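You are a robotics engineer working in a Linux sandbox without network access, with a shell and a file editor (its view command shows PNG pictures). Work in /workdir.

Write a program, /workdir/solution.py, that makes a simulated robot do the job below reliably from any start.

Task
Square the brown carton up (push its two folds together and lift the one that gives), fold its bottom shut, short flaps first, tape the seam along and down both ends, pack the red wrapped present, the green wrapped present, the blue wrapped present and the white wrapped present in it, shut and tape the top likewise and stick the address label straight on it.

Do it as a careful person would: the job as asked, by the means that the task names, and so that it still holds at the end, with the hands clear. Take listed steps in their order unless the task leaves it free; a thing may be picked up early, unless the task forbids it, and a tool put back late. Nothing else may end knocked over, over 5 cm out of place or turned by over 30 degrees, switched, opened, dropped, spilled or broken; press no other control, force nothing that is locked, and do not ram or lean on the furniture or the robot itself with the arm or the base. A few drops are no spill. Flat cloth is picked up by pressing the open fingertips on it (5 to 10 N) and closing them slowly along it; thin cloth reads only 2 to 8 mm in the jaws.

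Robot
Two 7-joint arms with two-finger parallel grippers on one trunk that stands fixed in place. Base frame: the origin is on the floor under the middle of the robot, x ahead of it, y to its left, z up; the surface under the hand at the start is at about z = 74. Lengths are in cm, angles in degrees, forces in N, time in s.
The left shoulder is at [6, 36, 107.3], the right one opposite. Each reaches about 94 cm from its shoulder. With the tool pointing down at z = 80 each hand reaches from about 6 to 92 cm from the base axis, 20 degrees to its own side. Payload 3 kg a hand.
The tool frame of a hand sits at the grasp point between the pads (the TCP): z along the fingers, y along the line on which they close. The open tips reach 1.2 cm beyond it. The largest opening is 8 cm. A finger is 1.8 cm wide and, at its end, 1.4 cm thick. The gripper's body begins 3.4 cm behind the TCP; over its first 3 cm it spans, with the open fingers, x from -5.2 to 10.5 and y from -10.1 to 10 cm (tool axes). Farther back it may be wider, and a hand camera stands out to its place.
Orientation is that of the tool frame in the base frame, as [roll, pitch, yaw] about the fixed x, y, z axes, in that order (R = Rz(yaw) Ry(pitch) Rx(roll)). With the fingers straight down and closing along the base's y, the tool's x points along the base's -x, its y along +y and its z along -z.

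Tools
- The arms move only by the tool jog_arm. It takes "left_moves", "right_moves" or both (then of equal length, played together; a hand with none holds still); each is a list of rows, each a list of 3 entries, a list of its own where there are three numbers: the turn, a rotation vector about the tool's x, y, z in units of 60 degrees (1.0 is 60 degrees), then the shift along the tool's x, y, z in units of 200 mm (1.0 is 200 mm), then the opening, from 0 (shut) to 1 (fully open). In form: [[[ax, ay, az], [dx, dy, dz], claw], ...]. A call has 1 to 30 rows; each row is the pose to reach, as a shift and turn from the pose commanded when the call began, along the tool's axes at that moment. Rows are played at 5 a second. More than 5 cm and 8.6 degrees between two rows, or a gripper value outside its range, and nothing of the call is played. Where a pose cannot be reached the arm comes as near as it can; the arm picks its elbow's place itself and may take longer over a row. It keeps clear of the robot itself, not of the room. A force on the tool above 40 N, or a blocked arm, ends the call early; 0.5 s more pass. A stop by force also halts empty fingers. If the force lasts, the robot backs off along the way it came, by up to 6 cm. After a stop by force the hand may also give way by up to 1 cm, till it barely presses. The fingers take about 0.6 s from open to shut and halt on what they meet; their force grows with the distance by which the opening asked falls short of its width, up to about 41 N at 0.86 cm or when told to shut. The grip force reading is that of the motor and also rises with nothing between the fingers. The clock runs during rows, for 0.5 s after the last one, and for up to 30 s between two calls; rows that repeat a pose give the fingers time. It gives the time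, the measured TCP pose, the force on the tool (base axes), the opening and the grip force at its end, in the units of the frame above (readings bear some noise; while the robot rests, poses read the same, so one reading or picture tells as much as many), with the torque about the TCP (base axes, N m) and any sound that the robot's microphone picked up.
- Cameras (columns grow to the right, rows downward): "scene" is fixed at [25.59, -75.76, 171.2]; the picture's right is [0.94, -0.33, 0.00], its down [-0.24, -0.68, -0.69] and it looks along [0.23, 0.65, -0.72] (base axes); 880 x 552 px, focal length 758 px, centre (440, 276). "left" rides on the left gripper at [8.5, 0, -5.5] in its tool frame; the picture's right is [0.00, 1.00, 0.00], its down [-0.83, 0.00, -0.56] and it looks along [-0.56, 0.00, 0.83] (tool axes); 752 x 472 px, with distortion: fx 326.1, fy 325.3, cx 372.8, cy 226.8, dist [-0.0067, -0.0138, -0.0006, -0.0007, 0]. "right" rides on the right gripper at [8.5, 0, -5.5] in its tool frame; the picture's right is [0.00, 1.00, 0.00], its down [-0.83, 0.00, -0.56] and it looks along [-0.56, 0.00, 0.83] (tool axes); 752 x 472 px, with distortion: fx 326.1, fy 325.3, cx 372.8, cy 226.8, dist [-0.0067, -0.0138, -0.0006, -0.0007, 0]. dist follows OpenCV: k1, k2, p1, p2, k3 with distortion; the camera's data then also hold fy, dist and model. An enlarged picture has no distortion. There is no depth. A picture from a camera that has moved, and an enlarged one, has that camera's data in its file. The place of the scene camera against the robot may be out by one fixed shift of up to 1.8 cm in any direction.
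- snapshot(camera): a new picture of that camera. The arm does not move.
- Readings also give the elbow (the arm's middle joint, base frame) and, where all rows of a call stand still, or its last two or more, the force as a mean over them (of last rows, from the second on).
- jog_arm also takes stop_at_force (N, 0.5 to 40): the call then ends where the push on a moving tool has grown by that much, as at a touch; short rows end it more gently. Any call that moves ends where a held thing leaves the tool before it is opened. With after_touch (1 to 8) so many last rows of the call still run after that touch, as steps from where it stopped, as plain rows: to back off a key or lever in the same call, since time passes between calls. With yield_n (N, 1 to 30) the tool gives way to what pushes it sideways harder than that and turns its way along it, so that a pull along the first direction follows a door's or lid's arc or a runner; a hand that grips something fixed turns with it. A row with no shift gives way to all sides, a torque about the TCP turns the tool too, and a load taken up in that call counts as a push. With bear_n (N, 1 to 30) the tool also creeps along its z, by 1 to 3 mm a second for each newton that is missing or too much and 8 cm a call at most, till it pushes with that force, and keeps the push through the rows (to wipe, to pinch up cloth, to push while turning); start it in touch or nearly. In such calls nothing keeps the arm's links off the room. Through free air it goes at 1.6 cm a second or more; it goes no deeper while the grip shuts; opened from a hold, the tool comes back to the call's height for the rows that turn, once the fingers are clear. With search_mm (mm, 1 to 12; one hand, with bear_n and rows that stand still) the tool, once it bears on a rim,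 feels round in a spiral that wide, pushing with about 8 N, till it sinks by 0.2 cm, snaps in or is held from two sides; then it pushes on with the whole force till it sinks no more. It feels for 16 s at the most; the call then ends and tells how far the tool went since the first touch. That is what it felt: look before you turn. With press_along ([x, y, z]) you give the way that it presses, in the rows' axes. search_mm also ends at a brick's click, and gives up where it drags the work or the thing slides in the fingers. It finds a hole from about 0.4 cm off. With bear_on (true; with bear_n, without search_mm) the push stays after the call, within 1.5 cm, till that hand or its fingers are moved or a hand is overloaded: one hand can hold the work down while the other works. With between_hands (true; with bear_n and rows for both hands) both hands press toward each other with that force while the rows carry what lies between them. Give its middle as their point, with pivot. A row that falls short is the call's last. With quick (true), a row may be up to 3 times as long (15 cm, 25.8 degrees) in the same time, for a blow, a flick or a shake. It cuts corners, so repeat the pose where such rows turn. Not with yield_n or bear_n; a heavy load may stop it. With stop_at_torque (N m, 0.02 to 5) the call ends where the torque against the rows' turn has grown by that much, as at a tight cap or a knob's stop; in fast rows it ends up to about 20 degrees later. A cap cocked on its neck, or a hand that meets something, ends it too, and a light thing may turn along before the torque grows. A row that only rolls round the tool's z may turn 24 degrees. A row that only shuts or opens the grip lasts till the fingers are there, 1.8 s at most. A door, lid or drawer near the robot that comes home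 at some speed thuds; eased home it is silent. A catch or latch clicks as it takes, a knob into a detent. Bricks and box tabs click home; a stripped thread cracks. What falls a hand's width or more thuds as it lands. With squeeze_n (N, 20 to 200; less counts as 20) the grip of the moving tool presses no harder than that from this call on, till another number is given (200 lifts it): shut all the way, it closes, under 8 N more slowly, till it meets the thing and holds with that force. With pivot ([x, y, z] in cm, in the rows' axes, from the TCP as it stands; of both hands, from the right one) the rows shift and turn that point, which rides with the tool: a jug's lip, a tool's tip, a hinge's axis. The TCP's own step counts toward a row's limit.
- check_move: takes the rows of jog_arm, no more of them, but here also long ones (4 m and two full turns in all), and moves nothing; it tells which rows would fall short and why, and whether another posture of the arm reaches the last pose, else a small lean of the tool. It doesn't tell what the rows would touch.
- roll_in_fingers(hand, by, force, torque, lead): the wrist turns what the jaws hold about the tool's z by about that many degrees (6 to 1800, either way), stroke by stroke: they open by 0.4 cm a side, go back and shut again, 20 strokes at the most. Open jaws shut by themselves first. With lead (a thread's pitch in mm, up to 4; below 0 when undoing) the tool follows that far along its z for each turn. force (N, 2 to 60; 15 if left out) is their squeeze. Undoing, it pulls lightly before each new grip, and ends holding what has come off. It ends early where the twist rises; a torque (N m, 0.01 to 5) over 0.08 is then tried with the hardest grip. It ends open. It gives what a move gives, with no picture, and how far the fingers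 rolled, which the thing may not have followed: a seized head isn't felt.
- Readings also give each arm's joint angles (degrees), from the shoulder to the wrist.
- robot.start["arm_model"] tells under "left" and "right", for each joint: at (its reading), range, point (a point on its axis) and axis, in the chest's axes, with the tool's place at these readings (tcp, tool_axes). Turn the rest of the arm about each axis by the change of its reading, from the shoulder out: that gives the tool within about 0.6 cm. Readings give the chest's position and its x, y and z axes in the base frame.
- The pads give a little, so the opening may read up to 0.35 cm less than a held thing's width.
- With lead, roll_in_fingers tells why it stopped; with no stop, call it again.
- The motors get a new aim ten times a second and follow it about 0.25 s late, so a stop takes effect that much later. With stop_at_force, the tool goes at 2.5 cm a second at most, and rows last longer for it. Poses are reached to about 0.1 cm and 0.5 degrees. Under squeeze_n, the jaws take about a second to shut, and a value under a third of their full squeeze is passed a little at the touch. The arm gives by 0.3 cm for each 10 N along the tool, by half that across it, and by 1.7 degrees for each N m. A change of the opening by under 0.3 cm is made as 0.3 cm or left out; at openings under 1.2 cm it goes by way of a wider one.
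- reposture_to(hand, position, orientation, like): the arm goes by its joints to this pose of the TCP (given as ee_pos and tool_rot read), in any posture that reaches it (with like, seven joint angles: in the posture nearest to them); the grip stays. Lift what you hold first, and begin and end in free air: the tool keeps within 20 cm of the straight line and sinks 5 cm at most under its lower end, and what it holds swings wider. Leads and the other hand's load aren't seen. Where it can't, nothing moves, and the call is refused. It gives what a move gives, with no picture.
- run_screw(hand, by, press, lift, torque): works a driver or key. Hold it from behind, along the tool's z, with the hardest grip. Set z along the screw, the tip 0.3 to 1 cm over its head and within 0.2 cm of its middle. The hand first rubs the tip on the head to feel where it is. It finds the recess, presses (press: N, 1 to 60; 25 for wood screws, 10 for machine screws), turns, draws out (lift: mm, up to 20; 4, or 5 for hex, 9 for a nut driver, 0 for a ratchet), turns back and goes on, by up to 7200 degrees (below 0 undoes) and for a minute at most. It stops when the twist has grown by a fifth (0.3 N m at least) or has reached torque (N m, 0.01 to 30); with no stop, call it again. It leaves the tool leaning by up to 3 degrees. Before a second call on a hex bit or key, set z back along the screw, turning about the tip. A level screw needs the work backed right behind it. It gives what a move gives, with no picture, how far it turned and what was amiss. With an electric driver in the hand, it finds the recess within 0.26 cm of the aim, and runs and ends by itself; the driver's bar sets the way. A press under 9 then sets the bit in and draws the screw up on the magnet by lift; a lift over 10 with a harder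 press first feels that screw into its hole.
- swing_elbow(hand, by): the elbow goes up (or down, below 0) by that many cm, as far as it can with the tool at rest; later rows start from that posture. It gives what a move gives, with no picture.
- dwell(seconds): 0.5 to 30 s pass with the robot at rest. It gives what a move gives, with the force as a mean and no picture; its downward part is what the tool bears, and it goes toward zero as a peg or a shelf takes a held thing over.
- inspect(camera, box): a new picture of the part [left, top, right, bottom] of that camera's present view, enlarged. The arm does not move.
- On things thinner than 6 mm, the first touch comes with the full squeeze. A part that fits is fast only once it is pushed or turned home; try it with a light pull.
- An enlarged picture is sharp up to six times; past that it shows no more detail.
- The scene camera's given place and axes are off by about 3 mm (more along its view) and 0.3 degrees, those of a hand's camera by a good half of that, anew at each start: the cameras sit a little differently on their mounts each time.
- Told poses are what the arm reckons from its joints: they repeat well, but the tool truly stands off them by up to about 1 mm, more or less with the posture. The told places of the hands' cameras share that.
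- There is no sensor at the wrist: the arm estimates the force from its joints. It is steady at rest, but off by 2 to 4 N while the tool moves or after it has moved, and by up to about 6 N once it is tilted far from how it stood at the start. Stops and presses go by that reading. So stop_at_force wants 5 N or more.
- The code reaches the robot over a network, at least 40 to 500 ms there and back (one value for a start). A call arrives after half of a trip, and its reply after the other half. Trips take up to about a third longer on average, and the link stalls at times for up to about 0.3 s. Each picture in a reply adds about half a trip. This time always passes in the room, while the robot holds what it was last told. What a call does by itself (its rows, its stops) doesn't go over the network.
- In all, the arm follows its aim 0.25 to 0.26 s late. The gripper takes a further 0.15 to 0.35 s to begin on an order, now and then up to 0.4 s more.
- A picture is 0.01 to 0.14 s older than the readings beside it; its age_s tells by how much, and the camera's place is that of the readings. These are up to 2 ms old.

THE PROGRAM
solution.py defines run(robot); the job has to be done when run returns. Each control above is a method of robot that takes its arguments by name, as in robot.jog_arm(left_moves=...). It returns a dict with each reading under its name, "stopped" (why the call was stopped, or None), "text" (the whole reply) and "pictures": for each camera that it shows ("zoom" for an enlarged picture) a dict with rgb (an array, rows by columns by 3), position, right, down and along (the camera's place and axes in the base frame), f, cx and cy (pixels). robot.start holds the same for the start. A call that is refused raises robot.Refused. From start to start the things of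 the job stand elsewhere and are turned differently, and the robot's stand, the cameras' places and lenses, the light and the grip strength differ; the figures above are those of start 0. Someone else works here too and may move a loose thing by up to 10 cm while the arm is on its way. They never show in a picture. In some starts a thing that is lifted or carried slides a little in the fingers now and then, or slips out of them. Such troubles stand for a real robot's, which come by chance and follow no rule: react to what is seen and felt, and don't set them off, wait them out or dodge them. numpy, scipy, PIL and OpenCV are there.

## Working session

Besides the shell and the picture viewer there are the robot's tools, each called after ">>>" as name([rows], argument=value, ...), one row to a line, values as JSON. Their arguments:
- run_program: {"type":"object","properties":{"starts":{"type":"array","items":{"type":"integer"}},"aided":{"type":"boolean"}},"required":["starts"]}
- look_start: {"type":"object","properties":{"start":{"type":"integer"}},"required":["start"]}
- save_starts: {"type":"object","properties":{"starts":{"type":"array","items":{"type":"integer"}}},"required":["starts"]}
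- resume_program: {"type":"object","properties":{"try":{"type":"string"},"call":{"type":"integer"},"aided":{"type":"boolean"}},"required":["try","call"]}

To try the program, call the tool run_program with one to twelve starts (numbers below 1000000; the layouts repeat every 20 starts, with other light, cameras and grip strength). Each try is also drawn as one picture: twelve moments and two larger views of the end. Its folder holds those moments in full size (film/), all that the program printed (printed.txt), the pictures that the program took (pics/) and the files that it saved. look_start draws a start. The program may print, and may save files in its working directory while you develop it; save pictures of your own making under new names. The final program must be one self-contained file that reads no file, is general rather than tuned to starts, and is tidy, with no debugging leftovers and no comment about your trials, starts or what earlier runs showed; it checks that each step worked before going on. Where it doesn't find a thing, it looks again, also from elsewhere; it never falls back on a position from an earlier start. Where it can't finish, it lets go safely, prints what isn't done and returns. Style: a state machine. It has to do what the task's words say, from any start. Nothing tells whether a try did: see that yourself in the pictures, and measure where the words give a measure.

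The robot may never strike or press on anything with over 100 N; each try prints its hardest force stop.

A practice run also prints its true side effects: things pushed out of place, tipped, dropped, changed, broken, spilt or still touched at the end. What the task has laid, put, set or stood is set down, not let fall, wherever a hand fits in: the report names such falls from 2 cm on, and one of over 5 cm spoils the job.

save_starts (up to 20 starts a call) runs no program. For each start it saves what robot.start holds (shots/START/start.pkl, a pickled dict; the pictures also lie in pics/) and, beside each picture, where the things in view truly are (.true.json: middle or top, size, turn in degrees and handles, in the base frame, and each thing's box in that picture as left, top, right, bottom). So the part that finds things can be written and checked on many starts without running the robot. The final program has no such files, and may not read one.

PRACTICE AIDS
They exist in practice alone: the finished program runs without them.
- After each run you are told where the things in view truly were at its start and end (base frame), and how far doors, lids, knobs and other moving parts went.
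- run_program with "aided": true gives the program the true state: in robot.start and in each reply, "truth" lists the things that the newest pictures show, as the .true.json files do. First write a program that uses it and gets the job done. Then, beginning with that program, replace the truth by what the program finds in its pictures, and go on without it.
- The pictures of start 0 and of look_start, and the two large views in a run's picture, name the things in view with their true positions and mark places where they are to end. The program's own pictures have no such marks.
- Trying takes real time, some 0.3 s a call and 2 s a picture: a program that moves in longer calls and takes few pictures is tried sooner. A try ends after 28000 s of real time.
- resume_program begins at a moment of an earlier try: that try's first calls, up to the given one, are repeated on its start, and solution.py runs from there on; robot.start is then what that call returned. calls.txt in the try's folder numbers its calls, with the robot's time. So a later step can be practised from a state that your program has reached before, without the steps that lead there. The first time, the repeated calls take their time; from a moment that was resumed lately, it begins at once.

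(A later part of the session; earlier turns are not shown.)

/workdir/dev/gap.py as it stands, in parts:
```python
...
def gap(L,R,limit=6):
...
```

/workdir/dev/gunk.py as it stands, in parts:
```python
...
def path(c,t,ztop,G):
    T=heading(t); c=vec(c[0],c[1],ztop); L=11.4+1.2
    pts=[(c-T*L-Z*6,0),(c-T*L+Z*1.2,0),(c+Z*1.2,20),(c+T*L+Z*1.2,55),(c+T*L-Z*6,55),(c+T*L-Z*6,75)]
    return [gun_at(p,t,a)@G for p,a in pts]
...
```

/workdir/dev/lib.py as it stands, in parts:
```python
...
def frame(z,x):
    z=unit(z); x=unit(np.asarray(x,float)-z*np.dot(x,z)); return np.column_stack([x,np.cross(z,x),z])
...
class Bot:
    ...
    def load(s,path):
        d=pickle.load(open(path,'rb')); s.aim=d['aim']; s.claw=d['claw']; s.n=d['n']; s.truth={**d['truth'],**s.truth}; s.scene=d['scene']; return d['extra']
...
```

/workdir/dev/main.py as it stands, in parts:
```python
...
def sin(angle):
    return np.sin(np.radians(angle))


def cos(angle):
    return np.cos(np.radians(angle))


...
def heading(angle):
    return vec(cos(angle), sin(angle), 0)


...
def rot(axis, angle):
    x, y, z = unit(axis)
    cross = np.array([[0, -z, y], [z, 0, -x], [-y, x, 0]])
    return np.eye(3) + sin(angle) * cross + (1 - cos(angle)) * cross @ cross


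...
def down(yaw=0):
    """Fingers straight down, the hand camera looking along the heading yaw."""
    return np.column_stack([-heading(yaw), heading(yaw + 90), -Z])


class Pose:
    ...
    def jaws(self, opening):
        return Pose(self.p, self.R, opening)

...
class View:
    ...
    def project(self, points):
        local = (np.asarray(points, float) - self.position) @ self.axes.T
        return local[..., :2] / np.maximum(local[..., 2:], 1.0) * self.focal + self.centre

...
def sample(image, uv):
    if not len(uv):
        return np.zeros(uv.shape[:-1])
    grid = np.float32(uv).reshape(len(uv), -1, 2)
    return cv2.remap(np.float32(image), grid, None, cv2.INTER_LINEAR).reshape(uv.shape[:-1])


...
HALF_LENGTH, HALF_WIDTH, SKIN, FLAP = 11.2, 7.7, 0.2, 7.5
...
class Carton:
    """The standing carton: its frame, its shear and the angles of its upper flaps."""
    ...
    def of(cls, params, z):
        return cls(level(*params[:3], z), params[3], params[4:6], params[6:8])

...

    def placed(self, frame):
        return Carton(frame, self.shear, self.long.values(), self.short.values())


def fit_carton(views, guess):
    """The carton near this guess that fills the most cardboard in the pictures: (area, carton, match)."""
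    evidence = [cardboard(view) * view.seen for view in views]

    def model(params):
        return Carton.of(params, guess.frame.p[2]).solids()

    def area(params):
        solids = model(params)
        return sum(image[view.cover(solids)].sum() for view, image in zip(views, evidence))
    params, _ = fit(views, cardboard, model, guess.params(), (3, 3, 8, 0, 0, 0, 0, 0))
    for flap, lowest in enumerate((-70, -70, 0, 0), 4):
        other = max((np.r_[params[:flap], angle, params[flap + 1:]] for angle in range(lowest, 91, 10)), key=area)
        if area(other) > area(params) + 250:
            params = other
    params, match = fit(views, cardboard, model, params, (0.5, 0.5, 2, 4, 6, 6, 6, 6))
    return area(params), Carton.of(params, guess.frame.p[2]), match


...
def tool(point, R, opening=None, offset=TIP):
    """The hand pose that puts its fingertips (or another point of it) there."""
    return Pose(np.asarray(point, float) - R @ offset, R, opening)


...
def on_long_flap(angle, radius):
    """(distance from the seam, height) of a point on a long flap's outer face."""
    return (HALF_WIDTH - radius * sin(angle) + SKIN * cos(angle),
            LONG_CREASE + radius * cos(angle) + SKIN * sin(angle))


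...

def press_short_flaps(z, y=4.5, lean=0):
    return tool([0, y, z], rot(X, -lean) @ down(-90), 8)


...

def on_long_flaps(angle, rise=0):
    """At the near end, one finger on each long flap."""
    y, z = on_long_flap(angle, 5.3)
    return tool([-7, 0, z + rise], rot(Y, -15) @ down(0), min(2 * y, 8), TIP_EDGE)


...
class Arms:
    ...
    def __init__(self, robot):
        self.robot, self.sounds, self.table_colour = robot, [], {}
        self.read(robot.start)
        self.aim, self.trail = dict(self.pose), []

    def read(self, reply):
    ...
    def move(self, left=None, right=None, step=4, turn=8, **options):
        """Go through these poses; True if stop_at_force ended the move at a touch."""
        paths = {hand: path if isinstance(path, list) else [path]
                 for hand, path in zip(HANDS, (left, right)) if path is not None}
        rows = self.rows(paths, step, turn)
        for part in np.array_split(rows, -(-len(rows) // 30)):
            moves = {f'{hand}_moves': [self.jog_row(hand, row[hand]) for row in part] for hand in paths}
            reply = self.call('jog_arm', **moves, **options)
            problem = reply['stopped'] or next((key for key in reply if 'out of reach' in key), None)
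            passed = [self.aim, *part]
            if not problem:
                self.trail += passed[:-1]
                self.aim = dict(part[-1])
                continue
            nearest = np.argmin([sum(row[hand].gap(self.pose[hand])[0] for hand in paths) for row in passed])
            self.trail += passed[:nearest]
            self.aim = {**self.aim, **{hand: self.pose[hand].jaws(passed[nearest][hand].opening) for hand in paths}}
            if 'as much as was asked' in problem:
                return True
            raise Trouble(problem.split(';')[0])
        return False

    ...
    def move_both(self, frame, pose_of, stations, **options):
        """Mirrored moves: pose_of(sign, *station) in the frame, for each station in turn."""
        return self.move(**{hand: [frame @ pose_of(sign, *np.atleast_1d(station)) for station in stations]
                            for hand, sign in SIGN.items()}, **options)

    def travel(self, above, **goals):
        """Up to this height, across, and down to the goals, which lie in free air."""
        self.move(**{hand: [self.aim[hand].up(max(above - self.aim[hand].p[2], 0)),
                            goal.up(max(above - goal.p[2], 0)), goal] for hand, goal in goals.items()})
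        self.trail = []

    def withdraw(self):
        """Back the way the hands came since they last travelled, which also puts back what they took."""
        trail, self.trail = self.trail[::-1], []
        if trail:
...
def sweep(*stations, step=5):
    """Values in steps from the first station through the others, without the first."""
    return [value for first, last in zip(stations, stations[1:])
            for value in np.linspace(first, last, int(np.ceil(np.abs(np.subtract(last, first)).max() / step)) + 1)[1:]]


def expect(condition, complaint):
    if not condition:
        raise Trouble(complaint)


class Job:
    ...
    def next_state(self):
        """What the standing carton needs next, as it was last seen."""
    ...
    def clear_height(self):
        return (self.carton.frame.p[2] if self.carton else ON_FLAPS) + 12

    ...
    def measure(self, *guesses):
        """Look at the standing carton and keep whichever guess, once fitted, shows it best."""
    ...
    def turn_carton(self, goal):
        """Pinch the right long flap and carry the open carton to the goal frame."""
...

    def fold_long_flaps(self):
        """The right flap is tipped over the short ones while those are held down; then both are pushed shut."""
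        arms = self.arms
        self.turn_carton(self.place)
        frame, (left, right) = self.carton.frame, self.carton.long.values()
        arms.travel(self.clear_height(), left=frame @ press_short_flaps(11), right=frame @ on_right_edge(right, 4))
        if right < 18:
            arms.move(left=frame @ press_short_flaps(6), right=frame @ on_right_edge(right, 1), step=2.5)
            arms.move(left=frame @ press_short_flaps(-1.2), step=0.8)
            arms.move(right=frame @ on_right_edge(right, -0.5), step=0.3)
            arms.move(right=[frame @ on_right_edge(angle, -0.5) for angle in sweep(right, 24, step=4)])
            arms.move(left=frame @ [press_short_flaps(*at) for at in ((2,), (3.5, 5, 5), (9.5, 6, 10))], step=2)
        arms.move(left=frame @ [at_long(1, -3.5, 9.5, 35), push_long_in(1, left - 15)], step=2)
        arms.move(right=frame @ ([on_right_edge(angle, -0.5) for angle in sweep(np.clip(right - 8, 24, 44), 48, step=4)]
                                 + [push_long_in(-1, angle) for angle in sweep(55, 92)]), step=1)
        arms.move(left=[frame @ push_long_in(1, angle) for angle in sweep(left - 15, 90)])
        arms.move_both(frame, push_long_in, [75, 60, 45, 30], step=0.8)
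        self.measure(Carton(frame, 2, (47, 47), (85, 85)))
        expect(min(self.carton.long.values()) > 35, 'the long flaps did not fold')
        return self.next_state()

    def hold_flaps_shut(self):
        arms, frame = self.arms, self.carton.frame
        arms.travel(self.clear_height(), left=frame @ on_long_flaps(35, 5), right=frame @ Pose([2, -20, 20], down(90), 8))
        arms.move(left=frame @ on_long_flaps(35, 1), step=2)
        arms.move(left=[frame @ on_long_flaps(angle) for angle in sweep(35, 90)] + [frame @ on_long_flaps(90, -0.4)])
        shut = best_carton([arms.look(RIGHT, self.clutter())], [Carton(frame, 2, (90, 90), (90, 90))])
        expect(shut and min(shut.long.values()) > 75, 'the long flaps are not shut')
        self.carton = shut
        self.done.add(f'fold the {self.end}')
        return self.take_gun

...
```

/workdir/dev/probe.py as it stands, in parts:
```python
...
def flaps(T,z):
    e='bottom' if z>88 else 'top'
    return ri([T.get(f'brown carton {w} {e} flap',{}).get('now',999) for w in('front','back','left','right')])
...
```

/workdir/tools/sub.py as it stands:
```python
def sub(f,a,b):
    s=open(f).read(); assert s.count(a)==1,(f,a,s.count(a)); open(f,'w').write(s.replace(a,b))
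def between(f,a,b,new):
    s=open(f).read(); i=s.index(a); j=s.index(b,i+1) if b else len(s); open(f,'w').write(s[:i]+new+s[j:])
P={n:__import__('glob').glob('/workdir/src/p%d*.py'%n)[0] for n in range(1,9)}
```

```bash
cd /workdir; python3 - <<'E'
import pickle,glob,sys
sys.path.insert(0,'dev')
import main
sys.modules['__main__'].__dict__.update(main.__dict__)
d=pickle.load(open('runs/047_start5/fit_66.pkl','rb'))
for k,v in d['truth'].items():
    if 'carton' in k: print(k,{a:b for a,b in v.items() if a not in('name','box')})
E
cat dev/data.py; cat /tmp/e.py
```

```text
brown carton {'centre': [52.4, -4.5, 86.6], 'size': [22.0, 10.1, 0.4], 'yaw': -159.0, 'tilt': 90, 'foot_top_z': [81.6, 91.7]}
brown carton inside {'top': [55.2, -11.6, 91.1], 'size': [20.8, 13.8], 'yaw': -159.0}
brown carton back bottom flap {'centre': [57.4, -19.3, 95.5], 'handles': [[54.2, -20.8, 98.5]], 'moves': 'turns', 'axis': [-0.93, -0.36, 0.0], 'pivot': [57.3, -19.0, 91.7], 'now': -4.1, 'shut_open': [90.0, 0.0]}
brown carton right bottom flap {'centre': [47.7, -14.7, 93.0], 'handles': [[49.5, -11.6, 94.3]], 'moves': 'turns', 'axis': [-0.32, 0.95, 0.0], 'pivot': [44.4, -15.8, 91.3], 'now': 63.7, 'shut_open': [90.0, 0.0]}
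brown carton back wall {'centre': [57.3, -19.0, 86.6], 'moves': 'turns', 'axis': [0.0, 0.0, 1.0], 'pivot': [47.0, -22.8, 86.6], 'now': 92.7, 'shut_open': [90.0, 0.0]}
brown carton right wall {'centre': [44.4, -15.8, 86.6], 'moves': 'turns', 'axis': [0.0, 0.0, 1.0], 'pivot': [42.2, -8.6, 86.6], 'now': 87.3, 'shut_open': [90.0, 0.0]}
brown carton left wall {'centre': [65.3, -7.8, 86.6], 'moves': 'turns', 'axis': [0.0, 0.0, 1.0], 'pivot': [67.5, -14.9, 86.6], 'now': 87.3, 'shut_open': [90.0, 0.0]}
brown carton back top flap {'centre': [57.3, -19.0, 77.8], 'handles': [[57.3, -18.9, 74.8]], 'moves': 'turns', 'axis': [0.93, 0.36, 0.0], 'pivot': [57.3, -19.0, 81.6], 'now': 1.0, 'shut_open': [90.0, 0.0]}
brown carton front top flap {'centre': [52.5, -4.5, 77.8], 'handles': [[52.5, -4.6, 74.8]], 'moves': 'turns', 'axis': [-0.93, -0.36, 0.0], 'pivot': [52.4, -4.5, 81.6], 'now': 0.7, 'shut_open': [90.0, 0.0]}
brown carton front bottom flap {'centre': [52.5, -4.5, 95.5], 'handles': [[55.8, -3.3, 98.5]], 'moves': 'turns', 'axis': [0.93, 0.36, 0.0], 'pivot': [52.4, -4.5, 91.7], 'now': 0.6, 'shut_open': [90.0, 0.0]}
brown carton left top flap {'centre': [54.7, -1.1, 78.2], 'handles': [[54.7, -1.0, 75.2]], 'moves': 'turns', 'axis': [-1.0, 0.02, 0.0], 'pivot': [54.7, -1.1, 82.0], 'now': -0.4, 'shut_open': [90.0, 0.0]}
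brown carton left bottom flap {'centre': [62.2, -8.8, 93.2], 'handles': [[60.5, -11.9, 94.7]], 'moves': 'turns', 'axis': [0.32, -0.95, 0.0], 'pivot': [65.3, -7.8, 91.3], 'now': 60.3, 'shut_open': [90.0, 0.0]}
brown carton right top flap {'centre': [44.5, -15.7, 78.2], 'handles': [[44.5, -15.7, 75.2]], 'moves': 'turns', 'axis': [0.32, -0.95, 0.0], 'pivot': [44.4, -15.8, 82.0], 'now': 0.8, 'shut_open': [90.0, 0.0]}
import glob, json, re, numpy as np, cam
def things(path):
    try: T=json.load(open(path.replace('.png','.true.json')))['things']
    except FileNotFoundError: return {}
    return {t['name']+(str(t['size'][0]) if t['name']=='wrapped present' else ''):t for t in T}
def survey():
    out=[]
    for d in sorted(glob.glob('/workdir/runs/04[123]_*')):
        n=int(d.split('start')[1])
        if n==21: continue
        ps=sorted(glob.glob(d+'/pics/*.png')); T={}
        for p in ps+glob.glob(f'/workdir/shots/{n%20}/pics/*.png'): T={**things(p),**T}
        out.append((n,[p for p in ps if not p.split('/')[-1].startswith('000')],T))
    return sorted(out,key=lambda o:o[0]%20)
GUN={20:(58.5,-38.0,10),41:(55.8,-45.9,26),22:(60.8,-35.4,10),23:(69.9,-32.0,-6),25:(60.9,-42.9,13),26:(57.2,-46.2,25),28:(47.6,-45.4,9),30:(63.5,-43.0,10),31:(55.4,-42.8,5),33:(54.6,-33.0,29),34:(59.6,-40.8,-9),35:(50.7,-34.9,6),37:(42.6,-40.3,12),38:(53.5,-38.0,10)}
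import main as M, cv2
def grow(s,m): c=s.mean(0); return s+m*np.sign(s-c)
CAMP=M.Pose([8.5,0,-5.5],np.column_stack([[0,1,0],[-0.8268,0,-0.5625],[-0.5625,0,0.8268]]))
def view(path,opening=8):
    c=cam.load(path); T=M.Pose(c['position'],np.column_stack([c['right'],c['down'],c['along']]))@CAMP.inv()
    v=M.View(c,[T@grow(s,0.25) for s in M.hand_solids(opening)[:3]]); v.tool=T; v.path=path; return v
def draw(v,solids,col=(0,255,0),im=None):
    if im is None:
        c=cam.load(v.path); im=cv2.undistort(c['rgb'],*cam.KD(c))[...,::-1].copy(); im[~v.seen]//=2
    for s in solids: cv2.polylines(im,[cv2.convexHull(np.int32(np.clip(v.project(s),-3000,3000)*8))],True,col,1,cv2.LINE_AA,3)
    return im
def sheet(ims,cols,w,path='/workdir/view/m.png'):
    ims=[cv2.resize(i,(w,w*i.shape[0]//i.shape[1]),interpolation=cv2.INTER_AREA) for i in ims]
    ims+= [ims[0]*0]*(-len(ims)%cols)
    cv2.imwrite(path,np.vstack([np.hstack(ims[i:i+cols]) for i in range(0,len(ims),cols)]))
Q=[]
def spy():
    s0,f0=M.spot,M.fit
    def s(*a,**k): r=s0(*a,**k); Q.append('s%.2f'%r[1]); return r
    def f(*a,**k): r=f0(*a,**k); Q.append('m%.2f'%r[1]); return r
    c0=M.climb
    def c(*a,**k): r=c0(*a,**k); Q.append('c%.2f'%r[1]) if abs(r[1])<3 else 0; return r
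    M.spot,M.fit,M.climb=s,f,c
def q(): r='['+' '.join(Q)+']'; Q.clear(); return r
def views(ps):
    V=[view(p) for p in ps]; tc=[V[0].table_colour(),V[1].table_colour()]
    for i,v in enumerate(V): v.balance(tc[i%2])
    return V
def gray(e): return cv2.cvtColor(np.uint8(np.clip(e*127+127,0,255)),cv2.COLOR_GRAY2BGR)
import pickle, os
def look(run,n):
    """The View of snapshot call n of that run, as the program had it."""
    d=pickle.load(open(f'{run}/look_{n}.pkl','rb')); h=d['hand']
    for p in sorted(glob.glob(f'{run}/pics/*_{h}.json')):
        if np.abs(np.array(json.load(open(p))['position'])-d['position']).max()<0.02 and int(os.path.basename(p)[:3])>=min(n,d.get('pic',n))*(not d.get('resumed')): break
    else: return None
    o='left' if h=='right' else 'right'; p=p[:-4]+'png'
    v=M.View(cam.load(p),M.hand_at(d['pose'][h])[:3]+M.hand_at(d['pose'][o])+d['hidden']); v.balance(d['colour']); v.path=p; v.truth=d['truth']; return v
def fits(pattern):
    for f in sorted(glob.glob('/workdir/runs/'+pattern+'/fit_*.pkl'),key=lambda f:(os.path.dirname(f),int(f.split('_')[-1][:-4]))):
        d=pickle.load(open(f,'rb')); d['run']=os.path.dirname(f); d['tag']=f.split('/')[-2].replace('start','')+'#'+f.split('_')[-1][:-4]; yield d
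def true_flaps(d):
    """true (long +1,-1, short +1,-1) upper flap angles in the fitted frame, and the true centre there"""
    T=d['truth']; K=d['got'].frame; end='bottom' if T['brown carton front bottom flap']['centre'][2]>T['brown carton front wall' if 'brown carton front wall' in T else 'brown carton']['centre'][2] else 'top'
    w={n:K.inv()@M.vec(*T['brown carton'+('' if n=='front' else f' {n} wall')]['centre']) for n in('front','back','left','right')}
    a=lambda n:T.get(f'brown carton {n} {end} flap',{}).get('now',np.nan)
    return [a(n) for n in sorted(('front','back'),key=lambda n:-w[n][1])]+[a(n) for n in sorted(('left','right'),key=lambda n:-w[n][0])],(w['front']+w['back'])/2
import sys; sys.path.insert(0,'/workdir/dev')
from data import *; from main import *
def short_angle(views,c,end):
    across=heading(90-c.shear); out=np.cross(across,Z)*end
    def step(a):
        along=cos(a)*Z-sin(a)*out; normal=cos(a)*out+sin(a)*Z
        line=end*HALF_LENGTH*X+SKIN*normal+np.linspace(-6,6,40)[:,None]*across
        return sum(s*sample(v.light,v.project(c.frame@(line+(FLAP-0.2*s)*along))).mean() for v in views for s in(1,-1))
    a=max(np.arange(30,88,0.5),key=step); return a,step(a)
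for d in fits('04[456]*'):
    tf,cen=true_flaps(d)
    if tf[2]<30: continue
    V=[look(d['run'],n) for n in d['looks']]; c=d['got']
    r=[short_angle(V,c,e) for e in(1,-1)]
    print(d['tag'],'yaw%.0f'%c.frame.yaw,'est',np.round(r,1).tolist(),'true',tf[2:],'tip err',[round(e*(11.2-7.5*sin(a[0]))-(cen[0]+e*(11.2-7.5*sin(t))),2) for e,a,t in zip((1,-1),r,tf[2:])])
```

```bash
cd /workdir/dev; cat > /tmp/a.py <<'E'
import sys; sys.path.insert(0,'/workdir/dev')
from gap import *
def on_edge(side,angle,rise=-0.5,tilt=None,X0=2.5):
    tilt = tilt or np.interp(angle,(0,25,60,90),(20,30,30,55))
    y,z=on_long_flap(angle,FLAP-0.9); face=max(tilt,90-angle)
    return tool([-side*X0,side*(y-0.9*cos(face)),z+0.9*sin(face)+rise],rot(X,-side*tilt)@down(-90*side),0)
f=lambda l:' '.join('%.1f%s'%(g[0],g[1]) for g in l)
for X0 in (2.5,3):
    print(X0)
    for lean in (8,12): print(' press',f([gap(press_short_flaps(-1,4.5,lean),on_edge(-1,a,X0=X0)) for a in (30,35,40,45)]))
    print(' hover',f([gap(on_edge(1,0,3,X0=X0),on_edge(-1,a,X0=X0)) for a in (40,50,60,70,80,90)]))
    print(' left',f([gap(on_edge(1,a,X0=X0),on_edge(-1,90,X0=X0)) for a in (30,40,50,60,65,70,80,90)]))
    print(' back',f([gap(on_edge(1,a,0,55,X0=X0),on_edge(-1,a,0,55,X0=X0)) for a in (90,80,60,40)]))
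E
python3 /tmp/a.py
```

```text
2.5
 press 3.5box-f2 2.9box-f2 2.3box-f2 1.7box-f1
 press 3.9box-f1 3.3box-f2 2.7box-f2 2.1box-f1
 hover 6.0 6.0 6.0 6.0 6.0 6.0
 left 5.6f1-box 4.8f1-box 4.2f1-f1 3.1f1-f1 2.7f1-f1 2.4f1-f1 2.1f1-f1 2.1f1-f1
 back 2.1f1-f1 2.2f1-f1 3.0f1-f1 5.6f1-f1
3
 press 3.5box-f2 2.9box-f2 2.3box-f2 1.7box-f1
 press 3.9box-f1 3.3box-f2 2.7box-f2 2.1box-f1
 hover 6.0 6.0 6.0 6.0 6.0 6.0
 left 5.8f1-box 5.0f1-box 4.4box-box 3.1box-box 3.0box-box 3.0box-box 3.0f1-f1 3.0f1-f1
 back 3.0f1-f1 3.1f1-f1 3.8f1-f1 6.0
```

```bash
cd /workdir/dev; sed -i "s/fits('04\[456\]\*')/fits('04[4567]*')/; s/if tf\[2\]<30: continue/if tf[2]<30 or max(tf[:2])>13 or d['got'].match<0.6: continue/" /tmp/e.py; python3 /tmp/e.py 2>&1 | sed 's/np.float64//g' | cut -c1-150; cat ../src/p2*.py | sed -n 1,165p
```

```text
Traceback (most recent call last):
  File "/tmp/e.py", line 12, in <module>
    if tf[2]<30 or max(tf[:2])>13 or d['got'].match<0.6: continue
                                     ^^^^^^^^^^^^^^
AttributeError: 'Carton' object has no attribute 'match'


# ---------------------------------------------------------------- pictures

MAP_RES = 3
MAP_X, MAP_Y = np.arange(10, 115, 1 / MAP_RES), np.arange(-85, 75, 1 / MAP_RES)


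def ramp(value, zero, width):
    return np.clip((value - zero) / width, -1, 1)


class View:
    """An undistorted picture as log-colour features; `warm` and `green` are 0 on the table."""

    def __init__(self, picture, blockers=()):
        self.position = np.array(picture['position'], float)
        self.axes = np.array([picture[k] for k in ('right', 'down', 'along')], float)
        self.focal = vec(picture['f'], picture.get('fy', picture['f']))
        self.centre = vec(picture['cx'], picture['cy'])
        matrix = np.vstack([np.c_[np.diag(self.focal), self.centre], Z])
        dist = np.array(picture.get('dist', np.zeros(5)), float)
        rgb = cv2.undistort(np.asarray(picture['rgb'], np.float32) + 6, matrix, dist)
        self.shape = rgb.shape[:2]
        self.seen = cv2.erode((rgb.min(-1) > 5.9).astype(np.uint8), np.ones((5, 5))) > 0
        self.hide(blockers)
        r, g, b = np.log(np.maximum(cv2.GaussianBlur(rgb, (0, 0), 0.8), 6)).transpose(2, 0, 1)
        self.warm, self.green, self.light = r - b, g - (r + b) / 2, (r + g + b) / 3

    def hide(self, solids, margin=0.25):
        self.seen &= ~self.cover([solid + margin * np.sign(solid - solid.mean(0)) for solid in solids])

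    def table_colour(self):
        """The table is the coolest large area in front of the robot."""
        region = self.seen & self.cover([box((40, 70), (-50, 40), (TABLE,))])
        region &= abs(self.warm - np.percentile(self.warm[region], 20)) < 0.1
        return np.median(self.warm[region]), np.median(self.green[region])

    def balance(self, table_colour):
        self.warm -= table_colour[0]
        self.green -= table_colour[1]

    def project(self, points):
        local = (np.asarray(points, float) - self.position) @ self.axes.T
        return local[..., :2] / np.maximum(local[..., 2:], 1.0) * self.focal + self.centre

    def cover(self, solids, shrink=1):
        """Mask of the pixels that these convex solids fill."""
        mask = np.zeros((self.shape[0] // shrink, self.shape[1] // shrink), np.uint8)
        for solid in solids:
            if ((solid - self.position) @ self.axes[2]).max() > 1:
                corners = np.clip((self.project(solid) + 0.5) / shrink - 0.5, -3000, 3000)
                cv2.fillConvexPoly(mask, cv2.convexHull(np.int32(corners * 8)), 1, shift=3)
        return mask > 0

    def pixels_per_cm(self, point):
        return self.focal[0] / np.linalg.norm(point - self.position)

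    def outline(self, solids):
        """Samples of the silhouette: two vertex numbers, the share between them, the outward normal."""
        samples, first = [], 0
        for solid in solids:
            uv = self.project(solid)
            hull = cv2.convexHull(np.float32(uv), returnPoints=False).ravel()
            for a, b in zip(hull, np.roll(hull, -1)):
                length = np.linalg.norm(uv[b] - uv[a])
                if 2 < length < 3000:
                    normal = (uv[b] - uv[a])[::-1] * (1, -1) / length
                    count = int(length // 5) + 1
                    samples += [(first + a, first + b, (k + 0.5) / count, *normal) for k in range(count)]
            first += len(solid)
        samples = np.array(samples).reshape(-1, 5)
        uv, normals = self.outline_pixels(samples, solids), samples[:, 3:]
        free = np.float32(self.seen & ~self.cover(solids))
        keep = (sample(free, uv + 2.5 * normals) > 0.9) & (sample(np.float32(self.seen), uv - 2.5 * normals) > 0.9)
        return samples[keep]

    def outline_pixels(self, samples, solids):
        uv = self.project(np.concatenate(solids))
        a, b, share = samples[:, 0].astype(int), samples[:, 1].astype(int), samples[:, 2:3]
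        return uv[a] * (1 - share) + uv[b] * share


def sample(image, uv):
    if not len(uv):
        return np.zeros(uv.shape[:-1])
    grid = np.float32(uv).reshape(len(uv), -1, 2)
    return cv2.remap(np.float32(image), grid, None, cv2.INTER_LINEAR).reshape(uv.shape[:-1])


def plan_view(views, evidence, z):
    """The views' mean evidence on the level plane at height z, 0 where none sees it."""
    grid = np.stack(np.meshgrid(MAP_X, MAP_Y, [z], indexing='ij'), -1)[:, :, 0]
    total, weight = 0, 0
    for view in views:
        uv = view.project(grid)
        total = total + sample(evidence(view) * view.seen, uv)
        weight = weight + sample(view.seen, uv)
    return np.float32(total / np.maximum(weight, 1))


def spot(plan, patches, yaws):
    """Best (x, y, yaw) and score for a pattern of (weight, polygon) patches on a plan view."""
    reach = int(MAP_RES * max(np.hypot(*polygon[:, :2].T).max() for _, polygon in patches)) + 1
    padded = cv2.copyMakeBorder(plan, reach, reach, reach, reach, cv2.BORDER_CONSTANT, value=0)
    best = (None, -np.inf)
    for yaw in yaws:
        pattern = np.zeros((2 * reach + 1,) * 2, np.float32)
        for weight, polygon in patches:
            corners = (polygon @ rot(Z, yaw).T)[:, 1::-1] * MAP_RES + reach
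            cv2.fillConvexPoly(pattern, cv2.convexHull(np.int32(corners * 8)), weight, shift=3)
        _, score, _, (j, i) = cv2.minMaxLoc(cv2.matchTemplate(padded, pattern / abs(pattern).sum(), cv2.TM_CCORR))
        if score > best[1]:
            best = (vec(MAP_X[i], MAP_Y[j], yaw), score)
    return best


def fit(views, evidence, model, start, spread, rough=True):
    """Fit model(params) -> convex solids to the evidence (+1 on the thing, -1 beside it).

    Returns the parameters and the share of the silhouette that lies on an edge of the evidence.
    """
    start, spread = np.array(start, float), np.array(spread, float)
    maps = [np.float32(evidence(view) * view.seen) for view in views]
    params, free = start.copy(), np.flatnonzero(spread)
    if rough:
        small = [cv2.resize(m, (m.shape[1] // 2, m.shape[0] // 2), interpolation=cv2.INTER_AREA) for m in maps]

        def overlap(p):
            solids = model(p)
            area = sum(m[view.cover(solids, 2)].sum() for view, m in zip(views, small))
            return area - 5 * np.sum(((p - start)[free] / spread[free]) ** 2)
        params, _ = climb(overlap, start, spread)
    for reach in (8, 6, 4, 4):
        solids = model(params)
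        nudged = [model(params + 0.01 * np.diag(spread)[i]) for i in free]
        slopes, offsets, total = [], [], 0
        for view, image in zip(views, maps):
            samples = view.outline(solids)
            uv, normals = view.outline_pixels(samples, solids), samples[:, 3:]
            offset, found = edge_offsets(image, uv, normals, reach)
            moves = [((view.outline_pixels(samples, other) - uv) * normals).sum(1) / 0.01 for other in nudged]
            slopes.append(np.transpose(moves)[found])
            offsets.append(offset[found])
            total += len(samples)
        slopes, offsets = np.concatenate(slopes), np.concatenate(offsets)
        step, pull = np.zeros(len(free)), (start - params)[free] / spread[free]
        for width in (reach, reach / 2, reach / 3):
            weights = 0.1 / (1 + ((offsets - slopes @ step) / width) ** 2) ** 2
            step = np.linalg.solve(slopes.T * weights @ slopes + np.eye(len(free)), slopes.T * weights @ offsets + pull)
        params[free] += step * spread[free]
    return params, np.sum(abs(offsets - slopes @ step) < 3.5) / max(total, 20)


def edge_offsets(image, uv, normals, reach):
    """How far along each normal the evidence drops, and whether it does so within reach."""
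    along = np.arange(-reach - 3, reach + 3.1, 0.5)
    profile = sample(image, uv[:, None] + along[:, None] * normals[:, None])
    sums = np.cumsum(np.c_[np.zeros(len(uv)), profile], 1)
    middles = np.arange(6, len(along) - 6)
    drop = (sums[:, middles] - sums[:, middles - 6] - sums[:, middles + 7] + sums[:, middles + 1]) / 6
    best = np.argmax(drop - 0.02 * abs(along[middles]), 1)
    near = np.clip(drop - 0.7 * drop[np.arange(len(uv)), best][:, None], 0, None)
    near *= abs(middles - middles[best][:, None]) <= 3
    return near @ along[middles] / np.maximum(near.sum(1), 1e-6), drop.max(1, initial=0) > 0.9
```

```bash
cd /workdir/dev; sed -i "s/d\['got'\].match<0.6/getattr(d['got'],'match',1)<0.6/" /tmp/e.py; python3 /tmp/e.py 2>&1 | sed 's/np.float64//g' | cut -c1-150
```

```text
044_0#65 yaw91 est [[67.0, 1.3], [79.5, 2.1]] true [55.5, 57.8] tip err [(-0.53), (1.22)]
044_0#73 yaw21 est [[58.5, 0.8], [61.5, 2.4]] true [55.4, 57.7] tip err [(-0.29), (0.18)]
044_10#46 yaw92 est [[65.5, 0.7], [57.5, 2.1]] true [56.0, 57.1] tip err [(-0.31), (0.32)]
044_10#54 yaw21 est [[58.5, 0.7], [59.5, 2.2]] true [55.9, 57.0] tip err [(-0.26), (0.1)]
044_17#45 yaw91 est [[64.5, 1.5], [58.5, 2.7]] true [57.2, 56.6] tip err [(-0.47), (0.13)]
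044_17#53 yaw21 est [[61.5, 0.8], [59.0, 2.8]] true [57.1, 56.5] tip err [(-0.14), (0.33)]
045_10#46 yaw92 est [[64.5, 0.5], [50.0, 2.0]] true [56.5, 56.7] tip err [(-0.19), (-0.2)]
045_10#54 yaw21 est [[59.0, 0.8], [59.0, 2.3]] true [56.5, 56.6] tip err [(-0.25), (0.09)]
045_17#46 yaw92 est [[73.0, 1.5], [59.5, 2.6]] true [56.7, 56.9] tip err [(-0.97), (0.12)]
045_17#54 yaw21 est [[61.0, 0.7], [59.0, 2.8]] true [56.6, 56.8] tip err [(-0.16), (0.29)]
045_3#50 yaw92 est [[64.0, 0.7], [57.0, 2.4]] true [57.6, 55.6] tip err [(-0.21), (0.3)]
045_3#58 yaw0 est [[60.0, 1.0], [59.5, 1.8]] true [57.6, 55.5] tip err [(-0.21), (0.24)]
045_5#55 yaw91 est [[64.5, 0.4], [60.0, 1.3]] true [56.1, 58.3] tip err [(-0.21), (0.44)]
045_5#63 yaw21 est [[59.0, 0.6], [64.0, 1.7]] true [56.0, 58.2] tip err [(-0.28), (0.29)]
046_10#46 yaw99 est [[58.0, 0.8], [49.5, 2.0]] true [62.0, 52.1] tip err [(0.46), (-0.02)]
046_3#50 yaw91 est [[64.0, 0.7], [57.5, 2.3]] true [56.6, 56.1] tip err [(-0.28), (0.3)]
046_3#58 yaw0 est [[59.0, 1.0], [60.0, 1.7]] true [56.6, 56.0] tip err [(-0.19), (0.25)]
047_10#46 yaw91 est [[66.0, 0.6], [60.5, 2.3]] true [62.5, 59.9] tip err [(0.08), (0.32)]
047_10#54 yaw21 est [[65.0, 1.0], [62.5, 2.3]] true [62.5, 59.8] tip err [(-0.2), (0.12)]
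047_10#68 yaw18 est [[77.0, 1.1], [79.5, 1.9]] true [73.8, 77.6] tip err [(-0.15), (0.01)]
047_10#76 yaw21 est [[65.0, 0.9], [71.5, 2.1]] true [62.4, 68.1] tip err [(-0.25), (0.06)]
047_10#84 yaw21 est [[65.0, 0.8], [66.5, 2.1]] true [62.3, 64.0] tip err [(-0.23), (0.06)]
047_3#51 yaw91 est [[64.0, 0.8], [61.0, 2.6]] true [61.6, 59.2] tip err [(0.01), (0.27)]
047_3#59 yaw-0 est [[64.5, 1.2], [64.0, 1.5]] true [61.6, 59.0] tip err [(-0.2), (0.28)]
047_3#73 yaw-2 est [[73.5, 1.2], [78.0, 1.0]] true [69.4, 78.1] tip err [(-0.11), (0.06)]
047_3#81 yaw-1 est [[64.5, 1.0], [74.0, 1.3]] true [61.5, 67.9] tip err [(-0.14), (0.3)]
047_5#57 yaw91 est [[68.5, 0.4], [66.0, 1.5]] true [60.4, 63.8] tip err [(-0.16), (0.41)]
047_5#66 yaw21 est [[63.5, 0.7], [69.0, 1.6]] true [60.3, 63.7] tip err [(-0.22), (0.26)]
047_5#81 yaw20 est [[64.5, 0.7], [86.0, 1.5]] true [60.4, 87.3] tip err [(-0.18), (0.06)]
```

```bash
cd /workdir/tools; cat > /tmp/ed.py <<'E'
from sub import *
between(P[5],'def press_short_flaps','def on_long_flaps','''def press_short_flaps(x, z, lean):
    """One finger on each short flap, close to the left long flap."""
    return tool([x, 4.4, z], rot(X, -lean) @ down(-90), 8)


def on_long_edge(side, angle, rise=-0.5, tilt=None):
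    """Shut fingertips on a long flap's free edge: pushing its face instead would tip the carton over."""
    tilt = tilt or np.interp(angle, (0, 25, 60, 90), (20, 30, 30, 55))
    (y, z), slope = on_long_flap(angle, FLAP - 0.9), max(tilt, 90 - angle)
    return tool([-2.8 * side, side * (y - 0.9 * cos(slope)), z + 0.9 * sin(slope) + rise],
                rot(X, -side * tilt) @ down(-90 * side), 0)


''')
between(P[8],'    def fold_long_flaps','    def hold_flaps_shut','''    def fold_long_flaps(self):
        """Upright short flaps would wedge the long ones, so they are held down until the right one covers them."""
        arms = self.arms
        self.turn_carton(self.place)
        frame, (left, right), x = self.carton.frame, self.carton.long.values(), self.carton.between_short_flaps(4.4)

        def edge(side, first, last):
            return [frame @ on_long_edge(side, angle) for angle in sweep(first, last, step=4)]
        arms.travel(self.clear_height(), left=frame @ press_short_flaps(x, 11, 0),
                    right=frame @ on_long_edge(-1, right, 4))
        if right < 35:
            arms.move(left=frame @ press_short_flaps(x, 6, 0), step=2.5)
            arms.move(left=frame @ [press_short_flaps(x, 0, 0), press_short_flaps(x, -1, 8)], step=0.8)
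        arms.move(right=frame @ on_long_edge(-1, right, 0.6), step=1.5)
        arms.move(right=frame @ on_long_edge(-1, right), step=0.3)
        if right < 35:
            arms.move(right=edge(-1, right, 40))
            arms.move(left=frame @ [press_short_flaps(x, 2, 4), press_short_flaps(x, 11, 4)], step=2)
        arms.move(left=frame @ [on_long_edge(1, left, 4), on_long_edge(1, left, 0.6)], step=1.5)
        arms.move(right=edge(-1, max(right, 40), 90))
        arms.move(left=frame @ on_long_edge(1, left), step=0.3)
        arms.move(left=edge(1, left, 90))
        arms.move_both(frame, on_long_edge, [(angle, 0.3, 55) for angle in (80, 70, 60, 50, 40)] + [(35, 3, 45)],
                       step=1)
        self.measure(Carton(frame, 2, (47, 47), (85, 85)))
        expect(min(self.carton.long.values()) > 35, 'the long flaps did not fold')
        return self.next_state()

''')
sub(P[4],'''    def placed(self, frame):''','''    def between_short_flaps(self, y):
        """The x of the middle of the gap between the short flaps."""
        return FLAP * (sin(self.short[-1]) - sin(self.short[1])) / 2 + y * sin(np.clip(self.shear, -3, 3))

    def placed(self, frame):''')
sub(P[4],'''    return area(params), Carton.of(params, guess.frame.p[2]), match
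''','''    carton = Carton.of(params, guess.frame.p[2])
    for end, angle in carton.short.items():
        if 45 < angle < 80:
            carton.short[end] = short_flap_angle(views, carton, end)
    return area(params), carton, match


def short_flap_angle(views, carton, end):
    """A half-folded short flap hardly shows in the silhouette, but its free edge does against the dark inside."""
    across = heading(90 - carton.shear)
    outward = end * np.cross(across, Z)
    crease = end * HALF_LENGTH * X + np.linspace(-6, 6, 40)[:, None] * across

    def step(angle):
        along, normal = cos(angle) * Z - sin(angle) * outward, cos(angle) * outward + sin(angle) * Z
        flap, inside = (carton.frame @ (crease + SKIN * normal + radius * along) for radius in (FLAP, FLAP + 0.4))
        return sum(np.mean(sample(view.light, view.project(flap)) - sample(view.light, view.project(inside)))
                   for view in views)
    return max(np.arange(50, 80, 0.5), key=step)
''')
sub(P[7],"self.aim, self.trail = dict(self.pose), []\n","self.aim, self.trail, self.stopped = dict(self.pose), [], set()\n")
sub(P[7],"            self.trail += passed[:nearest]\n","            self.trail += passed[:nearest]\n            self.stopped.update(paths)\n")
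sub(P[7],'''for hand, goal in goals.items()})
        self.trail = []
''','''for hand, goal in goals.items()})
        self.trail = []
        for hand in self.stopped & set(goals):
            self.aim[hand] = self.pose[hand].jaws(goals[hand].opening)
        self.stopped -= set(goals)
''')
sub(P[7],'''"""Up to this height, across, and down to the goals, which lie in free air."""''','''"""Up to this height, across, and down to the goals in free air, where an aim lost in a stop is set right."""''')
E
python3 -c "import sys; sys.path.insert(0,'.'); exec(open('/tmp/ed.py').read())"; cat build.sh; bash build.sh; cd ..; cat solution.py
```

```text
#!/bin/bash
cd /workdir; cat src/p[0-9]*.py > dev/main.py
import sys; sys.path.insert(0,'/workdir/dev')
import probe
def run(robot):
    probe.run(robot)
```

```bash
cd /workdir; cat > solution.py <<'E'
import sys; sys.path.insert(0,'/workdir/dev')
import probe
def run(robot):
    probe.run(robot,stop=lambda name,job: name=='look_again')
E
```

```text
(no output)
```

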